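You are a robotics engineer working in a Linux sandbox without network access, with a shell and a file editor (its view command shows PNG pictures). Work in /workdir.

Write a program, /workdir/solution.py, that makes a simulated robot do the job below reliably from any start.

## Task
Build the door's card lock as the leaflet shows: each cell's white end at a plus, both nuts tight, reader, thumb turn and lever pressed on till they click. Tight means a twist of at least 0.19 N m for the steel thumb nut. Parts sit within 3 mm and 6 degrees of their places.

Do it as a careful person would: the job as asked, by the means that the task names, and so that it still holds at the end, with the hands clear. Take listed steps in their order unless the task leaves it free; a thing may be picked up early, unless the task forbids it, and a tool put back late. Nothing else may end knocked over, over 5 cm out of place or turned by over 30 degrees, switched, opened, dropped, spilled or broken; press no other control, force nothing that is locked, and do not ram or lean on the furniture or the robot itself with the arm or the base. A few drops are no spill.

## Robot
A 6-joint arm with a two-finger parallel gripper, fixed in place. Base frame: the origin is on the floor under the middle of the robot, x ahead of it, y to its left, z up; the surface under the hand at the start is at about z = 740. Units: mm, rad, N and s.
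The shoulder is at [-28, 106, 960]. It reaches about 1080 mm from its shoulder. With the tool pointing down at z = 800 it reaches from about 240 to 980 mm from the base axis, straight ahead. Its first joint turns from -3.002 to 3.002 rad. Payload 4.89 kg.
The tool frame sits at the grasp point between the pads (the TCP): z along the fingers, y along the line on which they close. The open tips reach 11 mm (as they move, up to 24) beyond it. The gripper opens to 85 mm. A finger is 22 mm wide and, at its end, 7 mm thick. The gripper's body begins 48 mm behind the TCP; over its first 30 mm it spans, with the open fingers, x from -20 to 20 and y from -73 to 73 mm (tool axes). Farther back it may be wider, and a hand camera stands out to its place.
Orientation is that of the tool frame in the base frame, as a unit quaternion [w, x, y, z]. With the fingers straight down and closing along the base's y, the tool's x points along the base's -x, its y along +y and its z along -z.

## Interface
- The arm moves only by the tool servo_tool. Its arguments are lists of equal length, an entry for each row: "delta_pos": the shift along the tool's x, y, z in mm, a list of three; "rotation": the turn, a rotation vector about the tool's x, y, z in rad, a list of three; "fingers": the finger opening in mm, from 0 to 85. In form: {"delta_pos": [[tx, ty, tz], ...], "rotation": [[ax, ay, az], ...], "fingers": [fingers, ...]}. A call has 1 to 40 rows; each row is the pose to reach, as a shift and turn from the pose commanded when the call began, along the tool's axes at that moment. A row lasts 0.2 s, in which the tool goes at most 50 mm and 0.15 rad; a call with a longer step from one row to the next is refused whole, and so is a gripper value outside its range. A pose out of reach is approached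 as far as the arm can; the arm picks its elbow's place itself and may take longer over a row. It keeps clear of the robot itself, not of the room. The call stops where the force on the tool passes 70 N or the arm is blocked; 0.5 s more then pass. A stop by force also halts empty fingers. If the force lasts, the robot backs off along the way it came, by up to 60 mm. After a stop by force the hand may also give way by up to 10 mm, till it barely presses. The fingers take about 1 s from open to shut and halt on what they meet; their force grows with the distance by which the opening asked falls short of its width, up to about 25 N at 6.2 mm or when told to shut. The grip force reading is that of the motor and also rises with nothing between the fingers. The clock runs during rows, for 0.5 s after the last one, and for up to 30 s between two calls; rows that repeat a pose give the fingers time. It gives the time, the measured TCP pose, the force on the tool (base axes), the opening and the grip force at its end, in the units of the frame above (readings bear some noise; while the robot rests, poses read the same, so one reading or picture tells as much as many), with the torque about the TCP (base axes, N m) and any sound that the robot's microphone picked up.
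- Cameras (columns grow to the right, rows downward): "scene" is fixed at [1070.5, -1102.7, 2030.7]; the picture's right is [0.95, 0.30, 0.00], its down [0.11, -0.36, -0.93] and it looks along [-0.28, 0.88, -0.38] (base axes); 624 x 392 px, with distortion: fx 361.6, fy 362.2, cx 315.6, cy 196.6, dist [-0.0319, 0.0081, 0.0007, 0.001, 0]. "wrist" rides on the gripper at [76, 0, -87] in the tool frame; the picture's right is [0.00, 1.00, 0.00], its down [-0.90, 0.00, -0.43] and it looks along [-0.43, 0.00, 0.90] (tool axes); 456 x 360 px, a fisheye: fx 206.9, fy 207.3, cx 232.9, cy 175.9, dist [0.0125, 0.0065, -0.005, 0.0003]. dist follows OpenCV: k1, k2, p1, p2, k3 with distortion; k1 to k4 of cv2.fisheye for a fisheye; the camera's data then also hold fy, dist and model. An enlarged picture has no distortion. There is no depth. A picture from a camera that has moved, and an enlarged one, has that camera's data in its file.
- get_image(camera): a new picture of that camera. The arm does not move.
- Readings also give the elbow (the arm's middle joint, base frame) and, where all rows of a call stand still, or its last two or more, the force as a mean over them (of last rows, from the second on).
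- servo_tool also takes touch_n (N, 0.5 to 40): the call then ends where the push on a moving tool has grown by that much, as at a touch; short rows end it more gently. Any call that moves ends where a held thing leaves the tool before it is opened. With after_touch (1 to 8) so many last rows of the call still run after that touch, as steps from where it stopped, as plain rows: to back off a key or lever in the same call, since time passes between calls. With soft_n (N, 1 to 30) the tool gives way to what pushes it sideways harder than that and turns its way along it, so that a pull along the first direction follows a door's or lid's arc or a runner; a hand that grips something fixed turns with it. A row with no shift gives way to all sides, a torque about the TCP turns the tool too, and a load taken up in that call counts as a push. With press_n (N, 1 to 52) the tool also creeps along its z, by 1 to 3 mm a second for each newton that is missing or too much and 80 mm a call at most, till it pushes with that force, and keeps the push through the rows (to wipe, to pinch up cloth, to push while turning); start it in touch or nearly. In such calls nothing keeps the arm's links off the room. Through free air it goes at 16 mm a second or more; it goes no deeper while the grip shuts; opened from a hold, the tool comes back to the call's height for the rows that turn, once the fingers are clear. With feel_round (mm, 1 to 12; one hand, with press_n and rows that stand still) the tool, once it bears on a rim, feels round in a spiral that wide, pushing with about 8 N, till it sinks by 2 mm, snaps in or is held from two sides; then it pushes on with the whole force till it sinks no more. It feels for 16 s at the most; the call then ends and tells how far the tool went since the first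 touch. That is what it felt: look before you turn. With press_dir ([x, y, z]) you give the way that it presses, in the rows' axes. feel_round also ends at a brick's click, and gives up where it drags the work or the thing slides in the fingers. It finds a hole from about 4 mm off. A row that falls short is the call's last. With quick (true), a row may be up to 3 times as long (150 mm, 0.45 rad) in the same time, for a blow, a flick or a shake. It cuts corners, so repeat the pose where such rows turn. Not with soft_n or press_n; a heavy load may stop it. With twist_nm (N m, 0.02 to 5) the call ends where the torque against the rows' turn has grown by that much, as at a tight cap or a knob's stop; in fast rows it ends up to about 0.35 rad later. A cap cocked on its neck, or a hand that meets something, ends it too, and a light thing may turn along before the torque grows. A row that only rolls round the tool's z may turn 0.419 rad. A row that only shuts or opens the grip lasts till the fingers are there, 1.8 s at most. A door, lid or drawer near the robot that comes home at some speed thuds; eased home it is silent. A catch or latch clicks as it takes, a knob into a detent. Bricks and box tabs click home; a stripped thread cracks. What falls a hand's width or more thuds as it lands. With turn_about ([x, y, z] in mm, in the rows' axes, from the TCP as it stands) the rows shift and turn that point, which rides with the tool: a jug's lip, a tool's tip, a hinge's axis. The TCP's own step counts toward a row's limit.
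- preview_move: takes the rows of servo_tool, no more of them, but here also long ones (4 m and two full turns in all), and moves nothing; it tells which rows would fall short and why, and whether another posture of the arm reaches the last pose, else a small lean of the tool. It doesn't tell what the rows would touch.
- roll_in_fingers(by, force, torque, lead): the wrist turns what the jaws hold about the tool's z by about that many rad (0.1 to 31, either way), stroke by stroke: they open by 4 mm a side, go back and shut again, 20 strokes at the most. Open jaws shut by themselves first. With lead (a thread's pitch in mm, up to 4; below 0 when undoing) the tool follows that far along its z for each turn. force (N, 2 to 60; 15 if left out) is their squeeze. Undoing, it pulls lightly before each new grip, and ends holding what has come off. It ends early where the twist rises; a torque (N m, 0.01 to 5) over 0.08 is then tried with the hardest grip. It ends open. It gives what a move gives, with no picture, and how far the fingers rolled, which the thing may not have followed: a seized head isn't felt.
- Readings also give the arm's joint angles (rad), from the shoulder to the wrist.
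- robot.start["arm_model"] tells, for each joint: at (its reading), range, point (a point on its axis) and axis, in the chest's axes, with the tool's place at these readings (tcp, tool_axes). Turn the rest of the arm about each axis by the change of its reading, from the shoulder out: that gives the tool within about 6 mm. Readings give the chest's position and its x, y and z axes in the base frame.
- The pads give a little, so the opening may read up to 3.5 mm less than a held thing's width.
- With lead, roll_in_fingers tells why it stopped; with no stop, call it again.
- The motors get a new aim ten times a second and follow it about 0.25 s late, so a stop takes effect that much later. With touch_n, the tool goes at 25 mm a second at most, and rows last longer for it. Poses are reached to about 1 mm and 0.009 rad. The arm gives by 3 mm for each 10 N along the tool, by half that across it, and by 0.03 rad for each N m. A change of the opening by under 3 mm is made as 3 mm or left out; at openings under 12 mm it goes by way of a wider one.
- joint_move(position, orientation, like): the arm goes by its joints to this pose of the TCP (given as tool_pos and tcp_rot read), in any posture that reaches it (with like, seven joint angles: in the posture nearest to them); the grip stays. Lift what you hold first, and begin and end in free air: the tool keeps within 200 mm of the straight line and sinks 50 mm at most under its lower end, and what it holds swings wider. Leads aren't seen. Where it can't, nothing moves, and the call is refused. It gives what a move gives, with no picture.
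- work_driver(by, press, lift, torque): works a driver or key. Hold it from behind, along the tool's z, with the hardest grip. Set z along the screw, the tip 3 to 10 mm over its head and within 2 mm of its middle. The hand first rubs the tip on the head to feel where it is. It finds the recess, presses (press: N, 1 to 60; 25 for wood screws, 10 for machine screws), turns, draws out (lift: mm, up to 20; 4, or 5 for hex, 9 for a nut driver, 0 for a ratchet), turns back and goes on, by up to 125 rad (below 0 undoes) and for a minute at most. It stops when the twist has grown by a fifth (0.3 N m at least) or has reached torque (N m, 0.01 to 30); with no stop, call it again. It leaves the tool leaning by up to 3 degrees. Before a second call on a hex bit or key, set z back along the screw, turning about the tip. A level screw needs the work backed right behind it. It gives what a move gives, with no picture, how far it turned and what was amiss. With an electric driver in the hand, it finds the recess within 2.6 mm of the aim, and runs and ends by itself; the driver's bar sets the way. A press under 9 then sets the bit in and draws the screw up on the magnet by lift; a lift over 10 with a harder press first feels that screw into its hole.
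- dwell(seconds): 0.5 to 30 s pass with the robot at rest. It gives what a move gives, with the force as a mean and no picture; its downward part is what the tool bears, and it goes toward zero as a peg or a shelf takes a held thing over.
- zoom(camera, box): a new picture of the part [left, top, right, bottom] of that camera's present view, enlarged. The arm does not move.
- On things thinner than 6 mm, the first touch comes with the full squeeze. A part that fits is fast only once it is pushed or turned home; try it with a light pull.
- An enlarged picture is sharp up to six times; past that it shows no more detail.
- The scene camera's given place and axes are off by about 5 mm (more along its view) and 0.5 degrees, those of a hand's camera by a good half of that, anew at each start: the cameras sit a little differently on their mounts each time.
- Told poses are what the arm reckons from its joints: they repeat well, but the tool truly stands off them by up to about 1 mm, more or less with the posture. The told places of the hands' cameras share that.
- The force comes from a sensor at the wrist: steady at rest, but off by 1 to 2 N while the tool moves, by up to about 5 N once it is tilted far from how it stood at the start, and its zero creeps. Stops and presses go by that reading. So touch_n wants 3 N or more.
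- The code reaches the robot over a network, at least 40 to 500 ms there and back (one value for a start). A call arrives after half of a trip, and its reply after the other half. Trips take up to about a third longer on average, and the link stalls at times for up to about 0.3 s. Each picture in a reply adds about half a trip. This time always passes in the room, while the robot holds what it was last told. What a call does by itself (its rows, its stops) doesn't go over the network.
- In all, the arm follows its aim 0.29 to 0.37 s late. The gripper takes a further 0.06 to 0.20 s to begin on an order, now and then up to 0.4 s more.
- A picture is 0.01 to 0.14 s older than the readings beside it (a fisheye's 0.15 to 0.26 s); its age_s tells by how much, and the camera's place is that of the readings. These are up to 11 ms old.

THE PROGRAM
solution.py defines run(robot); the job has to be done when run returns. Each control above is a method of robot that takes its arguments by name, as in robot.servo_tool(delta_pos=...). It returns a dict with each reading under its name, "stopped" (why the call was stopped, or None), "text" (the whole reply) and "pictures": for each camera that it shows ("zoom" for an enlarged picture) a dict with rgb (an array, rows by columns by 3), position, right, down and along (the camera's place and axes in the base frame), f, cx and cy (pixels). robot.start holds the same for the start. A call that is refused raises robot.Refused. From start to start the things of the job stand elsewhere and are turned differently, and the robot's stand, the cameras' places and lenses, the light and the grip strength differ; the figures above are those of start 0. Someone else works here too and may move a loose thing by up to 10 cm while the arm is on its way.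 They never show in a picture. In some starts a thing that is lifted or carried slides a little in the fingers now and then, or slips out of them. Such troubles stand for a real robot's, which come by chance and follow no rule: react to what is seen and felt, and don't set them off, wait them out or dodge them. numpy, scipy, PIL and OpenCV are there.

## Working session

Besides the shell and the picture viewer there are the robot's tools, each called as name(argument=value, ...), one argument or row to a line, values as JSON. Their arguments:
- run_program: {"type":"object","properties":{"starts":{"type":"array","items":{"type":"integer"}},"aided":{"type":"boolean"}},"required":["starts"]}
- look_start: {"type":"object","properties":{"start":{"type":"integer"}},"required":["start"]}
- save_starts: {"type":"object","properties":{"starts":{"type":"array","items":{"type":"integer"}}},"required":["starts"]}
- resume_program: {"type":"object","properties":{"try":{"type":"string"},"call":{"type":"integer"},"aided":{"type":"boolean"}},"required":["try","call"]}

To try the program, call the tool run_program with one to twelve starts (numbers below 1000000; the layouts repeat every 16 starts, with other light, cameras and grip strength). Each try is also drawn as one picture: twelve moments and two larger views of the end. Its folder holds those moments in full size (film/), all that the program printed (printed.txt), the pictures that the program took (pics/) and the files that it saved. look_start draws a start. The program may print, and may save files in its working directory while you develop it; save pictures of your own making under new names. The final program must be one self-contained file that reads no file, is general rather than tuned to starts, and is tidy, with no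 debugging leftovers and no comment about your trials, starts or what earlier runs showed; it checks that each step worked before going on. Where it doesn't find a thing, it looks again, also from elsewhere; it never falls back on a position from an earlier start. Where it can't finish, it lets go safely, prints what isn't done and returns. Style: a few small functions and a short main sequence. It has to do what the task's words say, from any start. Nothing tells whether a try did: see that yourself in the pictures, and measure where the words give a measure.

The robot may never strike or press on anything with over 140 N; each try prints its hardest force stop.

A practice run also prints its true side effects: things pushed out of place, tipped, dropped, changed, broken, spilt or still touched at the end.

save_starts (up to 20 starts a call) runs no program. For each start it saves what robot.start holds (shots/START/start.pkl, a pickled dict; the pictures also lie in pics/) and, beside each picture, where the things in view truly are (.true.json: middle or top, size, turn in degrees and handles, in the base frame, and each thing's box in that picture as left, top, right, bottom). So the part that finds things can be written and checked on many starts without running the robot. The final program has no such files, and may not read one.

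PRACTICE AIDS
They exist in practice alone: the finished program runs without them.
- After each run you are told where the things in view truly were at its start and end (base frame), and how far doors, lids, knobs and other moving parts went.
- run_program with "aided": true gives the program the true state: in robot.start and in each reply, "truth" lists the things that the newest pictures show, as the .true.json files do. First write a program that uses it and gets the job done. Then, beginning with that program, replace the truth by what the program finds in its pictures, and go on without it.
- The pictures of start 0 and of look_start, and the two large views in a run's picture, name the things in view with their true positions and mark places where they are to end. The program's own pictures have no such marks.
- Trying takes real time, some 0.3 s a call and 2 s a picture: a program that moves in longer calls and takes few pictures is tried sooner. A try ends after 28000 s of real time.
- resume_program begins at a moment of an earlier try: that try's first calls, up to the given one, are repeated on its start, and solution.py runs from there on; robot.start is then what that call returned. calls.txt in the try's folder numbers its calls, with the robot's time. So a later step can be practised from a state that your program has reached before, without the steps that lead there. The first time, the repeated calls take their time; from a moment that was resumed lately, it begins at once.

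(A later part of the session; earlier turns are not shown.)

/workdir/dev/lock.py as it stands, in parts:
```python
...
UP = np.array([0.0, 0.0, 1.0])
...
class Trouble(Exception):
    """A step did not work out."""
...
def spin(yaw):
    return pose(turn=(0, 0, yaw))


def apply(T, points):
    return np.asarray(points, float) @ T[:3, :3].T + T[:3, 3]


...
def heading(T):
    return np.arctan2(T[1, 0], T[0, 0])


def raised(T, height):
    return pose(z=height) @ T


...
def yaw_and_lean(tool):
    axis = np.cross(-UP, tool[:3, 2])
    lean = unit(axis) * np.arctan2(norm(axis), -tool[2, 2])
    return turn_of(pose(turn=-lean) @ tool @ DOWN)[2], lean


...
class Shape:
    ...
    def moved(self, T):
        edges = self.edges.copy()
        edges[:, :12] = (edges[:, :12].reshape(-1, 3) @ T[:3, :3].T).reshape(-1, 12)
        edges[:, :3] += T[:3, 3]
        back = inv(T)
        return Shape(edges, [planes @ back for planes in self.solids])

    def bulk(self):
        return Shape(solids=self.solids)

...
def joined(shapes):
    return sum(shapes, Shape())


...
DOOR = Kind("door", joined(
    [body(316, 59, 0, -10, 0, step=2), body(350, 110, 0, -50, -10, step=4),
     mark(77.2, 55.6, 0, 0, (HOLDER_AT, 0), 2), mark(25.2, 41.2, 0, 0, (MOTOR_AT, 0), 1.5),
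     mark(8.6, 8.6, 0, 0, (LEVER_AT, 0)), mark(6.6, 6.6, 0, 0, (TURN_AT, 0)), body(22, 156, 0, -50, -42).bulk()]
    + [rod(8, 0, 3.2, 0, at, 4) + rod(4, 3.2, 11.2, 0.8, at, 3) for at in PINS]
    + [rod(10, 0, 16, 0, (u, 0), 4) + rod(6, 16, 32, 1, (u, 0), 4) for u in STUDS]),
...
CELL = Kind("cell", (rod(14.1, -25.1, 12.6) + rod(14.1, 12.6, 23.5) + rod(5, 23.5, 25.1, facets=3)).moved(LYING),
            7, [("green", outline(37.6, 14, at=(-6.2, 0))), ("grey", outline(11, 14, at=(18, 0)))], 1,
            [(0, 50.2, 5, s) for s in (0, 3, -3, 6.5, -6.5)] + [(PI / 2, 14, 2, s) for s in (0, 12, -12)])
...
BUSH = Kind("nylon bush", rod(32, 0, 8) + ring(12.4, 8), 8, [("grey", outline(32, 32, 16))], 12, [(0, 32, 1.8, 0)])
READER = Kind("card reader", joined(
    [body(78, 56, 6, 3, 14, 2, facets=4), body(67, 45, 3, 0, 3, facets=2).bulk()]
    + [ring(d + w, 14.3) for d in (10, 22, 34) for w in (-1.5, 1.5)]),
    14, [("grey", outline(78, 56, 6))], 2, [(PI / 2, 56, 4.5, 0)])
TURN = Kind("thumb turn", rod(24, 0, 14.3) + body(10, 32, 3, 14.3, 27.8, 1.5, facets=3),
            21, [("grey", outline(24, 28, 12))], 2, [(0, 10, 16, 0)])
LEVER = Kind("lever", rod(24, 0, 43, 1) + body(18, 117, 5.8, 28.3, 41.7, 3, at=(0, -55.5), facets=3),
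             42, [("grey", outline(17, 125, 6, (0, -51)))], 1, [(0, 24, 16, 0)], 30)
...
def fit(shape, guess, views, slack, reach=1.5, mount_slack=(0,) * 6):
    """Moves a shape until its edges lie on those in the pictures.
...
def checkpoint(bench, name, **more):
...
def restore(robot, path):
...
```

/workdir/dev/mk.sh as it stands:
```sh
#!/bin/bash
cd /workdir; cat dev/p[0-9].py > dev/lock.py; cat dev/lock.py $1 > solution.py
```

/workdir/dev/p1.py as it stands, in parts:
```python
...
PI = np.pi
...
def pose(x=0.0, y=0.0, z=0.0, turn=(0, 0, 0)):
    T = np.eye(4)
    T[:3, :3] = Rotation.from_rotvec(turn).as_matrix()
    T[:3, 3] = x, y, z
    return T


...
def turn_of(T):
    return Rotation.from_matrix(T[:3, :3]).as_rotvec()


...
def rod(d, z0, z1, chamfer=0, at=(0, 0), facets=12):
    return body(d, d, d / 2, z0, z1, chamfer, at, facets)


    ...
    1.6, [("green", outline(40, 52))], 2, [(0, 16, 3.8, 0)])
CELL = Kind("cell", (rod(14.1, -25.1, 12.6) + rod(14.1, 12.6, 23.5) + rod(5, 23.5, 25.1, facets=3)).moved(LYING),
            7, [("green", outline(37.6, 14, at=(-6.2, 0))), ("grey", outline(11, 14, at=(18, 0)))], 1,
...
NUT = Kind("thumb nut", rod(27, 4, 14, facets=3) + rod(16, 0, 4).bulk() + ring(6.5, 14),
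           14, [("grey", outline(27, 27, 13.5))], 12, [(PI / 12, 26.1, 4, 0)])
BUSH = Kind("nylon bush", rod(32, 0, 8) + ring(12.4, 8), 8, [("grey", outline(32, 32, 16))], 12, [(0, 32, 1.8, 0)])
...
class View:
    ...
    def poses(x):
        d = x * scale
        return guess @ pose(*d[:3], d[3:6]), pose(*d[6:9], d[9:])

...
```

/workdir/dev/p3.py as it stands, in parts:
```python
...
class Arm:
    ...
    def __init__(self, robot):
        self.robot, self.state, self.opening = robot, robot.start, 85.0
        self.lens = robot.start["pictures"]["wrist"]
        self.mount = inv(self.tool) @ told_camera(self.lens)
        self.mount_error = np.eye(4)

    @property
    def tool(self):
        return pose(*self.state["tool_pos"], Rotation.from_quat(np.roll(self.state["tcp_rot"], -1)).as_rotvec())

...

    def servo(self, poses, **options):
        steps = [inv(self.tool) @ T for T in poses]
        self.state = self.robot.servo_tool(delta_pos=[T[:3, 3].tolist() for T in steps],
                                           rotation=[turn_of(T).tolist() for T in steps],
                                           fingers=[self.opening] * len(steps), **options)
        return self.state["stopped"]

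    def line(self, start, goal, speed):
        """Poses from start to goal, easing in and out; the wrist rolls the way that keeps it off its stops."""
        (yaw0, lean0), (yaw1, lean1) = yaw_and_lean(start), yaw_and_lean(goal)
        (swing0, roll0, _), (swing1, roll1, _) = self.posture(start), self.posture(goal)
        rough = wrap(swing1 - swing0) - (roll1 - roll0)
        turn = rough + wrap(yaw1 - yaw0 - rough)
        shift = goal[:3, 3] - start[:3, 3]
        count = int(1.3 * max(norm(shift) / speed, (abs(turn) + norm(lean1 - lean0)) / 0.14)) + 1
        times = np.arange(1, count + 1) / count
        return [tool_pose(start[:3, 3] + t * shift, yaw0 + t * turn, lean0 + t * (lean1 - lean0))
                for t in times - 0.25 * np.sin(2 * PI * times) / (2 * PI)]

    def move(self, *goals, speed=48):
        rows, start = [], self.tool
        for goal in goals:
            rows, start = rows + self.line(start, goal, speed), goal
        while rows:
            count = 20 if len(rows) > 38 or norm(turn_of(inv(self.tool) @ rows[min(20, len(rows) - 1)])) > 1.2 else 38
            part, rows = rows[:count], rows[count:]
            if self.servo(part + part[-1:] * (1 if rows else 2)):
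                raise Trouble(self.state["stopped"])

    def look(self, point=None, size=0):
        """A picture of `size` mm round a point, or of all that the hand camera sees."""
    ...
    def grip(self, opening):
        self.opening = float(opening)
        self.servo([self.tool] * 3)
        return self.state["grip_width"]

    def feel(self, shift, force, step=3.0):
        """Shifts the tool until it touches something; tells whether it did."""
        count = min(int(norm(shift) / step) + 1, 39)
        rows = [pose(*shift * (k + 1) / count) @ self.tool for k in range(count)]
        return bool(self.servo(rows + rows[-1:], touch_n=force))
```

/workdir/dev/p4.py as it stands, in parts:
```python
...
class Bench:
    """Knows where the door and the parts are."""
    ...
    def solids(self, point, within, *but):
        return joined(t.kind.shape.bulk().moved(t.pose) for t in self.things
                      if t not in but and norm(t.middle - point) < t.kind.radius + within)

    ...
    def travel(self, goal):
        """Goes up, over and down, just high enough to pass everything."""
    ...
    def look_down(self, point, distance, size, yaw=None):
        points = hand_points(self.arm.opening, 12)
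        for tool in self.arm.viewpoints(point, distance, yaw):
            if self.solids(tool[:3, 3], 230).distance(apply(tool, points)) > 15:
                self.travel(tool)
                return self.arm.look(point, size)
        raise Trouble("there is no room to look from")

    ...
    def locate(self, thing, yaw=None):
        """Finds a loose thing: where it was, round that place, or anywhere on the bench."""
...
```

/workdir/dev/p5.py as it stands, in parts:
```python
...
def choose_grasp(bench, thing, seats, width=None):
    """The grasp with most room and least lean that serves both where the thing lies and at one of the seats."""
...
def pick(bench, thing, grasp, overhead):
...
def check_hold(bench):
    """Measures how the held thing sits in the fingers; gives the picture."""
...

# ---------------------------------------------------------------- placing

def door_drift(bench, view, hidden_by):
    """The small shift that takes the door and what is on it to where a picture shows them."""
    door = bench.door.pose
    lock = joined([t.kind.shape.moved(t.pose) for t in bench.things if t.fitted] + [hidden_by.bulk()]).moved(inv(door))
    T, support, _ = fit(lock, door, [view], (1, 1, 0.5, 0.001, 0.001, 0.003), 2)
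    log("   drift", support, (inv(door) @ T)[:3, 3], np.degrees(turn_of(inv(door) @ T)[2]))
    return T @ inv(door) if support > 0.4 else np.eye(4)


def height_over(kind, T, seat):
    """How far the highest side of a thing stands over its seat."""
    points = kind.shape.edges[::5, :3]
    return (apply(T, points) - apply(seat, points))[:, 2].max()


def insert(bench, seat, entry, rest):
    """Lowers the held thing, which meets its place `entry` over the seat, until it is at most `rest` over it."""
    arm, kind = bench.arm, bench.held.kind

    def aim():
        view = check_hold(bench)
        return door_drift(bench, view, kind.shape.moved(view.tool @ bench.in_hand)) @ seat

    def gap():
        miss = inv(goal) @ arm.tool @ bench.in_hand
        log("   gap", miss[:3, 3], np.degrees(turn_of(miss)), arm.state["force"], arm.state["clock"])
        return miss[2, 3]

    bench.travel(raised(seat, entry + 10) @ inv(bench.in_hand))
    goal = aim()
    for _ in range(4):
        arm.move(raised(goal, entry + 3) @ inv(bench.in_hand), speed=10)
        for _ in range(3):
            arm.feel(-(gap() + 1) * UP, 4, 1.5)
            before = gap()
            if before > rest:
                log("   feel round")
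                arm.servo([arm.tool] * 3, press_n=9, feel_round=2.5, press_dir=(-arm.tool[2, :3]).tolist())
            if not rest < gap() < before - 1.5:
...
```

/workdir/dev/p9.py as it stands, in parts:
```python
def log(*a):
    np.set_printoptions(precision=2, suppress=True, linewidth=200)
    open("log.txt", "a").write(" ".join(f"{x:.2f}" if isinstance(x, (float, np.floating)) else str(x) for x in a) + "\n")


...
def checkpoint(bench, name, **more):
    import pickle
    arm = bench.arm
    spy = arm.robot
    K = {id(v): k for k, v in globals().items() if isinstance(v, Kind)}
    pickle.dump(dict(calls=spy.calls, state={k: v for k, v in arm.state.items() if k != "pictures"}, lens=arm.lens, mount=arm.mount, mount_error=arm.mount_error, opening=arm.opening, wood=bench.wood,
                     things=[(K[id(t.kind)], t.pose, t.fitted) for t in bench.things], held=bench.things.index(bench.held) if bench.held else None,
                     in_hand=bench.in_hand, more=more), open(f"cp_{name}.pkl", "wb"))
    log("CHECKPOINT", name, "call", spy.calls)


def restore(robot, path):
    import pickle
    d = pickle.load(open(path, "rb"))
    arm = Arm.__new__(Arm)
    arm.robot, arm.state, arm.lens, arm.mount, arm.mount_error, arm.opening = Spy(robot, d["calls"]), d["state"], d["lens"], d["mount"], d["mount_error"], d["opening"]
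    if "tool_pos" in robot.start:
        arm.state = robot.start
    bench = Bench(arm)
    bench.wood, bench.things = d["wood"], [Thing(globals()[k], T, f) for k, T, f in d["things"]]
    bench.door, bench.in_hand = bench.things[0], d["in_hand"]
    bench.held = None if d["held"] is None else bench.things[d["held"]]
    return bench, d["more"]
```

```bash
cd /workdir && cut -c1-330 runs/021_start7/log.txt | sed "s/\['clock.*//" ; head -3 runs/021_start7/log.txt
```

```text
[{'name': 'steel thumb nut', 'centre': [628.0, 72.0, 747.0], 'size': [27.0, 27.0, 14.0], 'yaw': 137.0, 'tilt': 0, 'foot_top_z': [740.0, 754.0]}, {'name': 'steel thumb nut', 'centre': [715.0, 56.0, 816.0], 'size': [27.0, 27.0, 14.0], 'yaw': -91.0, 'tilt': 0, 'foot_top_z': [809.0, 823.0]}]
[-0.16, -0.07, -0.01] 24.80 29.40
0 0.02 [0.04, -0.08, 0.23] [-0.2, -0.8, 0.1] 24.80 [] ['stopped', 'text', 'clock', 'tool_pos', 'tcp_rot', 'force', 'ft_torque', 'grip_width', 'grip_force', 'joint angles', 'elbow', "joints allow a turn about the tool's z of", 'chest position', 'chest axes', 'truth', 'pictures']
{'name': 'steel thumb nut', 'centre': [715.0, 56.0, 816.0], 'size': [27.0, 27.0, 14.0], 'yaw': -91.0, 'tilt': 0, 'foot_top_z': [809.0, 823.0]}
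1 0.04 [-0.02, -0.08, 0.31] [0.3, 0.1, -0.5] 25.20 [] ['stopped', 'text', 'clock', 'tool_pos', 'tcp_rot', 'force', 'ft_torque', 'grip_width', 'grip_force', 'joint angles', 'elbow', "joints allow a turn about the tool's z of", 'chest position', 'chest axes', 'truth', 'pictures']
2 0.06 [0.08, -0.17, 0.3] [-1.1, -0.1, 0.2] 25.20 [] ['stopped', 'text', 'clock', 'tool_pos', 'tcp_rot', 'force', 'ft_torque', 'grip_width', 'grip_force', 'joint angles', 'elbow', "joints allow a turn about the tool's z of", 'chest position', 'chest axes', 'truth', 'pictures']
3 0.09 [-0.06, -0.03, 0.41] [-0.8, -0.3, 0.7] 25.50 [] ['stopped', 'text', 'clock', 'tool_pos', 'tcp_rot', 'force', 'ft_torque', 'grip_width', 'grip_force', 'joint angles', 'elbow', "joints allow a turn about the tool's z of", 'chest position', 'chest axes', 'truth', 'pictures']
4 0.11 [0.0, -0.02, 0.42] [0.0, -0.3, -0.2] 25.50 [] ['stopped', 'text', 'clock', 'tool_pos', 'tcp_rot', 'force', 'ft_torque', 'grip_width', 'grip_force', 'joint angles', 'elbow', "joints allow a turn about the tool's z of", 'chest position', 'chest axes', 'truth', 'pictures']
5 0.13 [0.05, -0.01, 0.39] [-0.7, -0.7, 1.0] 25.50 [] ['stopped', 'text', 'clock', 'tool_pos', 'tcp_rot', 'force', 'ft_torque', 'grip_width', 'grip_force', 'joint angles', 'elbow', "joints allow a turn about the tool's z of", 'chest position', 'chest axes', 'truth', 'pictures']
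6 0.16 [0.03, 0.03, 0.29] [-0.7, -0.5, 0.6] 25.80 [] ['stopped', 'text', 'clock', 'tool_pos', 'tcp_rot', 'force', 'ft_torque', 'grip_width', 'grip_force', 'joint angles', 'elbow', "joints allow a turn about the tool's z of", 'chest position', 'chest axes', 'truth', 'pictures']
7 0.19 [0.06, -0.21, 0.3] [-1.3, 0.1, 0.2] 25.80 [] ['stopped', 'text', 'clock', 'tool_pos', 'tcp_rot', 'force', 'ft_torque', 'grip_width', 'grip_force', 'joint angles', 'elbow', "joints allow a turn about the tool's z of", 'chest position', 'chest axes', 'truth', 'pictures']
8 0.21 [-0.03, -0.02, 0.3] [-1.0, 0.3, 0.8] 25.80 [] ['stopped', 'text', 'clock', 'tool_pos', 'tcp_rot', 'force', 'ft_torque', 'grip_width', 'grip_force', 'joint angles', 'elbow', "joints allow a turn about the tool's z of", 'chest position', 'chest axes', 'truth', 'pictures']
9 0.24 [-0.04, -0.04, 0.34] [0.0, -0.2, 0.3] 26.50 [] ['stopped', 'text', 'clock', 'tool_pos', 'tcp_rot', 'force', 'ft_torque', 'grip_width', 'grip_force', 'joint angles', 'elbow', "joints allow a turn about the tool's z of", 'chest position', 'chest axes', 'truth', 'pictures']
10 0.26 [-0.03, -0.04, 0.34] [0.1, -0.2, -0.2] 26.50 [] ['stopped', 'text', 'clock', 'tool_pos', 'tcp_rot', 'force', 'ft_torque', 'grip_width', 'grip_force', 'joint angles', 'elbow', "joints allow a turn about the tool's z of", 'chest position', 'chest axes', 'truth', 'pictures']
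11 0.28 [-0.01, -0.13, 0.27] [-0.2, 0.1, 0.4] 26.50 [] ['stopped', 'text', 'clock', 'tool_pos', 'tcp_rot', 'force', 'ft_torque', 'grip_width', 'grip_force', 'joint angles', 'elbow', "joints allow a turn about the tool's z of", 'chest position', 'chest axes', 'truth', 'pictures']
12 0.32 [-0.03, -0.07, 0.29] [0.0, -0.3, 0.1] 26.50 [] ['stopped', 'text', 'clock', 'tool_pos', 'tcp_rot', 'force', 'ft_torque', 'grip_width', 'grip_force', 'joint angles', 'elbow', "joints allow a turn about the tool's z of", 'chest position', 'chest axes', 'truth', 'pictures']
13 0.34 [-0.09, -0.04, 0.27] [-0.1, -0.1, 0.1] 26.90 [] ['stopped', 'text', 'clock', 'tool_pos', 'tcp_rot', 'force', 'ft_torque', 'grip_width', 'grip_force', 'joint angles', 'elbow', "joints allow a turn about the tool's z of", 'chest position', 'chest axes', 'truth', 'pictures']
{'name': 'steel thumb nut', 'centre': [715.0, 56.0, 816.0], 'size': [27.0, 27.0, 14.0], 'yaw': -96.0, 'tilt': 0, 'foot_top_z': [809.0, 823.0]}
14 0.36 [0.04, -0.13, 0.23] [-1.0, 0.0, 0.6] 26.90 [] ['stopped', 'text', 'clock', 'tool_pos', 'tcp_rot', 'force', 'ft_torque', 'grip_width', 'grip_force', 'joint angles', 'elbow', "joints allow a turn about the tool's z of", 'chest position', 'chest axes', 'truth', 'pictures']
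15 0.39 [-0.03, -0.04, 0.25] [-0.3, -0.3, 0.1] 26.90 [] ['stopped', 'text', 'clock', 'tool_pos', 'tcp_rot', 'force', 'ft_torque', 'grip_width', 'grip_force', 'joint angles', 'elbow', "joints allow a turn about the tool's z of", 'chest position', 'chest axes', 'truth', 'pictures']
16 0.41 [0.01, -0.1, 0.2] [0.1, 0.0, 0.2] 26.90 [] ['stopped', 'text', 'clock', 'tool_pos', 'tcp_rot', 'force', 'ft_torque', 'grip_width', 'grip_force', 'joint angles', 'elbow', "joints allow a turn about the tool's z of", 'chest position', 'chest axes', 'truth', 'pictures']
17 0.44 [0.03, -0.02, 0.18] [-0.6, -0.7, 0.3] 26.90 [] ['stopped', 'text', 'clock', 'tool_pos', 'tcp_rot', 'force', 'ft_torque', 'grip_width', 'grip_force', 'joint angles', 'elbow', "joints allow a turn about the tool's z of", 'chest position', 'chest axes', 'truth', 'pictures']
18 0.47 [-0.02, -0.07, 0.2] [-0.3, 0.1, 0.4] 26.90 [] ['stopped', 'text', 'clock', 'tool_pos', 'tcp_rot', 'force', 'ft_torque', 'grip_width', 'grip_force', 'joint angles', 'elbow', "joints allow a turn about the tool's z of", 'chest position', 'chest axes', 'truth', 'pictures']
19 0.49 [0.01, -0.12, 0.16] [-1.1, 0.3, 0.7] 26.90 [] ['stopped', 'text', 'clock', 'tool_pos', 'tcp_rot', 'force', 'ft_torque', 'grip_width', 'grip_force', 'joint angles', 'elbow', "joints allow a turn about the tool's z of", 'chest position', 'chest axes', 'truth', 'pictures']
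20 0.52 [-0.01, -0.09, 0.14] [-0.3, -0.3, -0.1] 26.90 [] ['stopped', 'text', 'clock', 'tool_pos', 'tcp_rot', 'force', 'ft_torque', 'grip_width', 'grip_force', 'joint angles', 'elbow', "joints allow a turn about the tool's z of", 'chest position', 'chest axes', 'truth', 'pictures']
21 0.54 [0.08, -0.12, 0.12] [-0.6, -0.3, 0.1] 26.90 [] ['stopped', 'text', 'clock', 'tool_pos', 'tcp_rot', 'force', 'ft_torque', 'grip_width', 'grip_force', 'joint angles', 'elbow', "joints allow a turn about the tool's z of", 'chest position', 'chest axes', 'truth', 'pictures']
22 0.57 [0.01, -0.06, 0.09] [-2.9, 1.6, 0.1] 26.90 [] ['stopped', 'text', 'clock', 'tool_pos', 'tcp_rot', 'force', 'ft_torque', 'grip_width', 'grip_force', 'joint angles', 'elbow', "joints allow a turn about the tool's z of", 'chest position', 'chest axes', 'truth', 'pictures']
23 0.59 [0.03, -0.12, 0.05] [-1.1, -0.4, 0.9] 26.90 [] ['stopped', 'text', 'clock', 'tool_pos', 'tcp_rot', 'force', 'ft_torque', 'grip_width', 'grip_force', 'joint angles', 'elbow', "joints allow a turn about the tool's z of", 'chest position', 'chest axes', 'truth', 'pictures']
24 0.62 [-0.01, -0.12, 0.09] [-0.3, 0.3, -0.1] 26.90 [] ['stopped', 'text', 'clock', 'tool_pos', 'tcp_rot', 'force', 'ft_torque', 'grip_width', 'grip_force', 'joint angles', 'elbow', "joints allow a turn about the tool's z of", 'chest position', 'chest axes', 'truth', 'pictures']
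25 0.64 [0.11, -0.12, 0.05] [-1.0, -0.7, 1.3] 26.90 [] ['stopped', 'text', 'clock', 'tool_pos', 'tcp_rot', 'force', 'ft_torque', 'grip_width', 'grip_force', 'joint angles', 'elbow', "joints allow a turn about the tool's z of", 'chest position', 'chest axes', 'truth', 'pictures']
26 0.67 [0.05, -0.13, 0.01] [-1.3, -0.2, 0.7] 26.50 [] ['stopped', 'text', 'clock', 'tool_pos', 'tcp_rot', 'force', 'ft_torque', 'grip_width', 'grip_force', 'joint angles', 'elbow', "joints allow a turn about the tool's z of", 'chest position', 'chest axes', 'truth', 'pictures']
{'name': 'steel thumb nut', 'centre': [715.0, 56.0, 816.0], 'size': [27.0, 27.0, 14.0], 'yaw': -97.0, 'tilt': 0, 'foot_top_z': [809.0, 823.0]}
27 0.70 [0.01, -0.07, 0.03] [-0.3, -0.3, 0.2] 26.50 [] ['stopped', 'text', 'clock', 'tool_pos', 'tcp_rot', 'force', 'ft_torque', 'grip_width', 'grip_force', 'joint angles', 'elbow', "joints allow a turn about the tool's z of", 'chest position', 'chest axes', 'truth', 'pictures']
28 0.72 [0.0, -0.08, 0.01] [-0.3, 0.1, -0.2] 26.50 [] ['stopped', 'text', 'clock', 'tool_pos', 'tcp_rot', 'force', 'ft_torque', 'grip_width', 'grip_force', 'joint angles', 'elbow', "joints allow a turn about the tool's z of", 'chest position', 'chest axes', 'truth', 'pictures']
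29 0.75 [-0.03, -0.11, -0.02] [-0.7, 0.0, 0.6] 25.80 [] ['stopped', 'text', 'clock', 'tool_pos', 'tcp_rot', 'force', 'ft_torque', 'grip_width', 'grip_force', 'joint angles', 'elbow', "joints allow a turn about the tool's z of", 'chest position', 'chest axes', 'truth', 'pictures']
30 0.77 [0.08, -0.1, -0.05] [-0.6, -0.2, 0.1] 25.80 [] ['stopped', 'text', 'clock', 'tool_pos', 'tcp_rot', 'force', 'ft_torque', 'grip_width', 'grip_force', 'joint angles', 'elbow', "joints allow a turn about the tool's z of", 'chest position', 'chest axes', 'truth', 'pictures']
31 0.80 [-0.09, -0.05, -0.12] [-0.2, 0.3, 0.3] 25.50 [] ['stopped', 'text', 'clock', 'tool_pos', 'tcp_rot', 'force', 'ft_torque', 'grip_width', 'grip_force', 'joint angles', 'elbow', "joints allow a turn about the tool's z of", 'chest position', 'chest axes', 'truth', 'pictures']
32 0.82 [-0.04, -0.07, -0.12] [-0.3, -0.1, -0.1] 25.50 [] ['stopped', 'text', 'clock', 'tool_pos', 'tcp_rot', 'force', 'ft_torque', 'grip_width', 'grip_force', 'joint angles', 'elbow', "joints allow a turn about the tool's z of", 'chest position', 'chest axes', 'truth', 'pictures']
33 0.85 [-0.04, -0.07, 0.0] [-0.4, 0.4, 0.2] 25.20 [] ['stopped', 'text', 'clock', 'tool_pos', 'tcp_rot', 'force', 'ft_torque', 'grip_width', 'grip_force', 'joint angles', 'elbow', "joints allow a turn about the tool's z of", 'chest position', 'chest axes', 'truth', 'pictures']
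34 0.86 [-0.04, -0.1, 0.1] [0.0, 0.0, 0.1] 25.20 [] ['stopped', 'text', 'clock', 'tool_pos', 'tcp_rot', 'force', 'ft_torque', 'grip_width', 'grip_force', 'joint angles', 'elbow', "joints allow a turn about the tool's z of", 'chest position', 'chest axes', 'truth', 'pictures']
35 0.89 [0.09, -0.14, 0.16] [-1.0, -0.2, 0.6] 24.80 [] ['stopped', 'text', 'clock', 'tool_pos', 'tcp_rot', 'force', 'ft_torque', 'grip_width', 'grip_force', 'joint angles', 'elbow', "joints allow a turn about the tool's z of", 'chest position', 'chest axes', 'truth', 'pictures']
36 0.91 [-0.02, -0.07, 0.33] [-1.0, -0.1, 0.4] 25.20 [] ['stopped', 'text', 'clock', 'tool_pos', 'tcp_rot', 'force', 'ft_torque', 'grip_width', 'grip_force', 'joint angles', 'elbow', "joints allow a turn about the tool's z of", 'chest position', 'chest axes', 'truth', 'pictures']
37 0.93 [-0.01, 0.04, 0.41] [0.7, -0.2, 0.2] 25.20 [] ['stopped', 'text', 'clock', 'tool_pos', 'tcp_rot', 'force', 'ft_torque', 'grip_width', 'grip_force', 'joint angles', 'elbow', "joints allow a turn about the tool's z of", 'chest position', 'chest axes', 'truth', 'pictures']
38 0.96 [0.0, -0.01, 0.44] [-0.2, -0.3, 0.1] 25.50 [] ['stopped', 'text', 'clock', 'tool_pos', 'tcp_rot', 'force', 'ft_torque', 'grip_width', 'grip_force', 'joint angles', 'elbow', "joints allow a turn about the tool's z of", 'chest position', 'chest axes', 'truth', 'pictures']
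39 0.98 [-0.07, -0.07, 0.41] [-0.7, 0.3, 0.5] 25.50 [] ['stopped', 'text', 'clock', 'tool_pos', 'tcp_rot', 'force', 'ft_torque', 'grip_width', 'grip_force', 'joint angles', 'elbow', "joints allow a turn about the tool's z of", 'chest position', 'chest axes', 'truth', 'pictures']
{'name': 'steel thumb nut', 'centre': [715.0, 56.0, 816.0], 'size': [27.0, 27.0, 14.0], 'yaw': -98.0, 'tilt': 0, 'foot_top_z': [809.0, 823.0]}
[{'name': 'steel thumb nut', 'centre': [628.0, 72.0, 747.0], 'size': [27.0, 27.0, 14.0], 'yaw': 137.0, 'tilt': 0, 'foot_top_z': [740.0, 754.0]}, {'name': 'steel thumb nut', 'centre': [715.0, 56.0, 816.0], 'size': [27.0, 27.0, 14.0], 'yaw': -91.0, 'tilt': 0, 'foot_top_z': [809.0, 823.0]}]
[-0.16, -0.07, -0.01] 24.80 29.40
0 0.02 [0.04, -0.08, 0.23] [-0.2, -0.8, 0.1] 24.80 [] ['stopped', 'text', 'clock', 'tool_pos', 'tcp_rot', 'force', 'ft_torque', 'grip_width', 'grip_force', 'joint angles', 'elbow', "joints allow a turn about the tool's z of", 'chest position', 'chest axes', 'truth', 'pictures']
```

```bash
cd /workdir
python - <<'EOF'
s=open('dev/p1.py').read()
s=s.replace("(rod(14.1, -25.1, 12.6) + rod(14.1, 12.6, 23.5) + rod(5, 23.5, 25.1, facets=3))","(rod(14.1, -25.1, 12.35) + rod(14.1, 12.35, 23.3) + rod(5, 23.3, 25.1, facets=3))")
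s=s.replace("[(PI / 12, 26.1, 4, 0)]","[(PI / 12, 26.5, 4, 0)]")
open('dev/p1.py','w').write(s)
s=open('dev/p3.py').read()
s=s.replace("""        self.mount_error = np.eye(4)
""","""        self.mount_error, self.aim = np.eye(4), self.tool
""")
a=s.index("    def servo("); b=s.index("    def line(")
s=s[:a]+'''    def servo(self, poses, **options):
        """Runs rows through these poses. `aim` follows the commanded pose, which the tool reaches only roughly."""
        steps = [inv(self.aim) @ T for T in poses]
        self.state = self.robot.servo_tool(delta_pos=[T[:3, 3].tolist() for T in steps],
                                           rotation=[turn_of(T).tolist() for T in steps],
                                           fingers=[self.opening] * len(steps), **options)
        shift, turn = poses[-1][:3, 3] - self.tool[:3, 3], turn_of(poses[-1] @ inv(self.tool))
        log("      resid", shift, 1000 * turn, bool(self.state["stopped"]), options)
        self.aim = pose(*self.tool[:3, 3] + np.where(np.abs(shift) < 1.2, shift.clip(-0.6, 0.6), 0),
                        turn_of(pose(turn=np.where(np.abs(turn) < 0.012, turn.clip(-0.006, 0.006), 0)) @ self.tool))
        return self.state["stopped"]

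'''+s[b:]
s=s.replace("rows, start = [], self.tool","rows, start = [], self.aim")
s=s.replace("self.servo([self.tool] * 3)","self.servo([self.aim] * 3)")
s=s.replace("rows = [pose(*shift * (k + 1) / count) @ self.tool for k in range(count)]","rows = [pose(*shift * (k + 1) / count) @ self.aim for k in range(count)]")
open('dev/p3.py','w').write(s)
s=open('dev/p9.py').read()
s=s.replace("""    bench = Bench(arm)
""","""    arm.aim = d.get("aim", arm.tool)
    bench = Bench(arm)
    bench.places = d.get("places", [])
""")
s=s.replace("in_hand=bench.in_hand, more=more)","in_hand=bench.in_hand, more=more, aim=arm.aim, places=bench.places)")
open('dev/p9.py','w').write(s)
EOF
grep -n "arm.tool" dev/p4.py dev/p5.py | head -60
```

```text
dev/p4.py:68:        bearing = np.arctan2(*(arm.tool[:3, 3] - arm.AXIS)[1::-1])
dev/p4.py:99:        door[2, 3] = arm.tool[2, 3] - tip_reach(0)
dev/p4.py:101:        arm.move(pose(z=70) @ arm.tool)
dev/p4.py:150:            ends = [pose(z=max(0, self.table + height - apply(T, points)[:, 2].min())) @ T for T in (arm.tool, goal)]
dev/p5.py:76:    if arm.feel(goal[:3, 3] - arm.tool[:3, 3], 5) and arm.tool[2, 3] > goal[2, 3] + 1.5:
dev/p5.py:79:    log("   grip", width, grasp.width, arm.state["force"], (inv(goal) @ arm.tool)[:3, 3])
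dev/p5.py:82:    bench.held, bench.in_hand = thing, inv(arm.tool) @ T
dev/p5.py:84:    arm.move(raised(arm.tool, 40), speed=20)
dev/p5.py:91:    middle = apply(arm.tool @ bench.in_hand, kind.middle)
dev/p5.py:133:        miss = inv(goal) @ arm.tool @ bench.in_hand
dev/p5.py:146:                arm.servo([arm.tool] * 3, press_n=9, feel_round=2.5, press_dir=(-arm.tool[2, :3]).tolist())
dev/p5.py:150:        log("   height", height_over(kind, arm.tool @ bench.in_hand, goal))
dev/p5.py:151:        if height_over(kind, arm.tool @ bench.in_hand, goal) < rest + 0.8:
dev/p5.py:153:        arm.move(raised(arm.tool, entry + 3 - gap()), speed=10)
dev/p5.py:159:    thing.pose, bench.held = arm.tool @ bench.in_hand, None
dev/p5.py:161:    arm.move(raised(arm.tool, 45), speed=25)
dev/p5.py:167:    middle, size, yaw = apply(seat, kind.middle), 2 * kind.radius + 60, yaw_and_lean(arm.tool)[0]
```

```bash
cd /workdir && python - <<'EOF'
s=open('dev/p3.py').read()
s=s.replace("""        log("      resid", shift""","""        if "press_n" in options:
            shift, turn = 0 * shift, 0 * turn
        log("      resid", shift""")
open('dev/p3.py','w').write(s)
s=open('dev/p4.py').read()
s=s.replace("arm.move(pose(z=70) @ arm.tool)","arm.move(raised(arm.aim, 70))").replace("for T in (arm.tool, goal)]","for T in (arm.aim, goal)]")
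s=s.replace("ends = [pose(z=max(0, self.table + height - apply(T, points)[:, 2].min())) @ T for T","ends = [raised(T, max(0, self.table + height - apply(T, points)[:, 2].min())) for T")
open('dev/p4.py','w').write(s)
s=open('dev/p5.py').read()
s=s.replace("arm.feel(goal[:3, 3] - arm.tool[:3, 3], 5)","arm.feel(goal[:3, 3] - arm.aim[:3, 3], 5)").replace("arm.move(raised(arm.tool, 40), speed=20)","arm.move(raised(arm.aim, 40), speed=20)")
a=s.index("# ---------------------------------------------------------------- placing")
s=s[:a]+'''# ---------------------------------------------------------------- placing

@dataclass
class Step:
    kind: Kind
    at: np.ndarray        # the seat in the host's frame
    entry: float          # how far over its seat the part first meets its place
    rest: float           # how far over its seat it may be let go
    host: Kind = DOOR
    nudges: tuple = (0,)  # shifts along the part that are tried before feeling round


def drift(bench, view, hidden_by, host=DOOR):
    """The small shift that takes the host, or the door with all that is on it, to where a picture shows it."""
    door = bench.door.pose
    lock = joined([(t.kind.shape if host in (DOOR, t.kind) else t.kind.shape.bulk()).moved(t.pose)
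                   for t in bench.things if t.fitted] + [hidden_by.bulk()]).moved(inv(door))
    T, support, _ = fit(lock, door, [view], (1, 1, 0.4, 0.001, 0.001, 0.003), 2)
    log("   drift", support, (inv(door) @ T)[:3, 3], np.degrees(turn_of(inv(door) @ T)[2]))
    return T @ inv(door) if support > 0.4 else np.eye(4)


def height_over(kind, T, seat):
    """How far the highest side of a thing stands over its seat."""
    points = kind.shape.edges[::5, :3]
    return (apply(T, points) - apply(seat, points))[:, 2].max()


def insert(bench, step, seat):
    """Lowers the held thing into its seat, aiming by the camera and feeling for the hole where it is stopped."""
    arm, kind = bench.arm, step.kind

    def aim():
        view = check_hold(bench)
        return drift(bench, view, kind.shape.moved(view.tool @ bench.in_hand), step.host) @ seat

    def miss():
        T = inv(goal) @ arm.tool @ bench.in_hand
        log("   miss", T[:3, 3], np.degrees(turn_of(T)), arm.state["force"], arm.state["clock"])
        return T[:3, 3]

    bench.travel(raised(seat, step.entry + 10) @ inv(bench.in_hand))
    goal = aim()
    for attempt, nudge in enumerate(step.nudges + (0, 0, 0)):
        arm.move(raised(goal @ pose(nudge), step.entry + 3) @ inv(bench.in_hand), speed=10)
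        for _ in range(3):
            arm.feel(-(miss()[2] + 1) * UP, 4, 1.5)
            stopped_at = miss()[2]
            if stopped_at > step.rest and attempt >= len(step.nudges) - 1:
                log("   feel round")
                arm.servo([arm.aim] * 3, press_n=9, feel_round=2.5, press_dir=(-arm.tool[2, :3]).tolist())
            if not step.rest < miss()[2] < stopped_at - 1.5:
                break
        goal = aim()
        log("   height", height_over(kind, arm.tool @ bench.in_hand, goal))
        if height_over(kind, arm.tool @ bench.in_hand, goal) < step.rest + 0.8:
            return
        arm.move(raised(arm.aim, step.entry + 3 - miss()[2]), speed=10)
    raise Trouble(f"the {kind.name} does not go into its place")


def release(bench):
    arm, thing = bench.arm, bench.held
    thing.pose, bench.held = arm.tool @ bench.in_hand, None
    arm.grip(arm.state["grip_width"] + 6)
    arm.move(raised(arm.aim, 45), speed=25)


def verify(bench, thing, seat):
    """Looks whether a thing that was let go sits in its seat; in doubt, from other sides too."""
    arm, kind = bench.arm, thing.kind
    middle, size, yaw = apply(seat, kind.middle), 2 * kind.radius + 60, yaw_and_lean(arm.tool)[0]
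    around = bench.solids(middle, 100, thing).moved(inv(seat))
    views = []
    for turn in (0, 1.6, -1.6):
        view = bench.look_down(middle, max(190, size), size, yaw + turn) if turn else arm.look(middle, size)
        view.camera = inv(drift(bench, view, kind.shape.moved(seat))) @ view.camera
        views.append(view)
        tilt = 0.002 if kind is CELL else 0.05
        thing.pose, support, _ = fit(kind.shape + around, seat, views, (1, 1, 2, tilt, 0.05, 0.05), 3)
        miss = inv(seat) @ thing.pose
        log("   verify", support, miss[:3, 3], np.degrees(turn_of(miss)), height_over(kind, thing.pose, seat))
        if support > 0.45 and norm(miss[:2, 3]) < 2.5 and height_over(kind, thing.pose, seat) < 1.6:
            thing.pose, thing.fitted = seat @ pose(*miss[:2, 3]) @ spin(heading(miss)), True
            return
    raise Trouble(f"the {kind.name} does not sit in its place")
'''
open('dev/p5.py','w').write(s)
EOF
cat > dev/e5.py <<'EOF'


def get(bench, step):
    door, kind = bench.door.pose, step.kind
    thing = [t for t in bench.things if t.kind is kind and not t.fitted][0]
    seats = [door @ step.at @ spin(2 * PI * k / kind.symmetry) for k in range(kind.symmetry)]
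    for _ in range(3):
        try:
            view = bench.locate(thing)
            grasp = choose_grasp(bench, thing, seats)
            log("grasp", (inv(grasp.tool))[:3, 3], np.degrees(yaw_and_lean(thing.pose @ grasp.tool)[0]), np.degrees(yaw_and_lean(grasp.seat @ grasp.tool)[0]))
            pick(bench, thing, grasp, view)
            break
        except Trouble as t:
            log("retry", t)
    insert(bench, step, grasp.seat)
    return thing, grasp.seat


def run(robot):
    bench, _ = restore(robot, "/workdir/runs/020_start7/cp_rolled.pkl")
    arm = bench.arm
    seat = bench.door.pose @ pose(-146, 0, 19)
    nut, bench.held, arm.opening = bench.held, None, 40
    arm.move(raised(arm.aim, 45))
    nut.pose, nut.fitted = seat, True
    try:
        for n, step in enumerate([Step(BUSH, pose(56, 0, 19), 26, 2), Step(READER, pose(-92, 0, 16), 3, 9), Step(TURN, pose(106, 0, 19), 13, 9), Step(LEVER, pose(56, 0, 27), 18, 9)]):
            checkpoint(bench, f"{13 + n}")
            thing, seat = get(bench, step)
            if step.kind is not BUSH:
                for f in (10, 16, 24, 34):
                    arm.feel(-14 * UP, f, 0.7)
                    log("PRESS", f, (inv(seat) @ arm.tool @ bench.in_hand)[:3, 3], arm.state["force"], [l for l in arm.state["text"].split("\n")[9:] if not l.startswith("chest")], list(arm.state)[11:])
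                check_hold(bench)
            release(bench)
            try:
                verify(bench, thing, seat)
            except Trouble as t:
                log(t)
                thing.fitted = True
    except Trouble as t:
        log("TROUBLE", t)
    checkpoint(bench, "end")
EOF
bash dev/mk.sh dev/e5.py
```

```text
(no output)
```

resume_program(
  try="020_start7",
  call=266,
)

```text
start 7: the program ran to its end; ended at 1071 s after 84 calls; force stops 0; side effects: none; picture: runs/022_start7/film.png
truly, at the start (base frame, mm): long spindle middle [694.0, -336.0, 783.0], turned -81.0 degrees; short spindle middle [701.0, -379.0, 777.0], turned -81.0 degrees; spring cassette middle [530.0, -405.0, 746.0], turned 114.0 degrees; clutch motor middle [533.0, -283.0, 750.0], turned 72.0 degrees; circuit board middle [508.0, 255.0, 746.0], turned -172.0 degrees; cell holder middle [503.0, 151.0, 745.0], turned 75.0 degrees; green cell middle [651.0, 199.0, 747.0], turned -55.0 degrees; green cell middle [809.0, 199.0, 747.0], turned 26.0 degrees; green cell middle [714.0, 93.0, 747.0], turned -180.0 degrees; green cell middle [793.0, 77.0, 747.0], turned 131.0 degrees; lock cover middle [495.0, -71.0, 754.0], turned -88.0 degrees; nylon bush middle [584.0, 145.0, 744.0], turned -75.0 degrees; steel thumb nut middle [628.0, 72.0, 747.0], turned 137.0 degrees; steel thumb nut middle [600.0, -125.0, 747.0], turned -66.0 degrees; card reader middle [448.0, -413.0, 747.0], turned -87.0 degrees; thumb turn middle [611.0, -253.0, 754.0], turned 83.0 degrees
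truly, at the end (base frame, mm): lock cover middle [715.0, -90.0, 795.0], turned -90.0 degrees; nylon bush middle [715.0, -146.0, 813.0], turned -111.0 degrees; steel thumb nut middle [628.0, 72.0, 747.0], turned 137.0 degrees; steel thumb nut middle [715.0, 56.0, 816.0], turned -91.0 degrees; card reader middle [715.0, 2.0, 813.0], turned -90.0 degrees; thumb turn middle [715.0, -196.0, 823.0], turned 90.0 degrees; lever handle middle [664.0, -146.0, 839.0], turned -90.0 degrees; leaflet middle [924.0, -90.0, 873.0], turned -90.0 degrees; spindle block middle [661.0, -387.0, 767.0], turned -81.0 degrees; cell rest middle [724.0, 205.0, 744.0], turned -82.0 degrees
```

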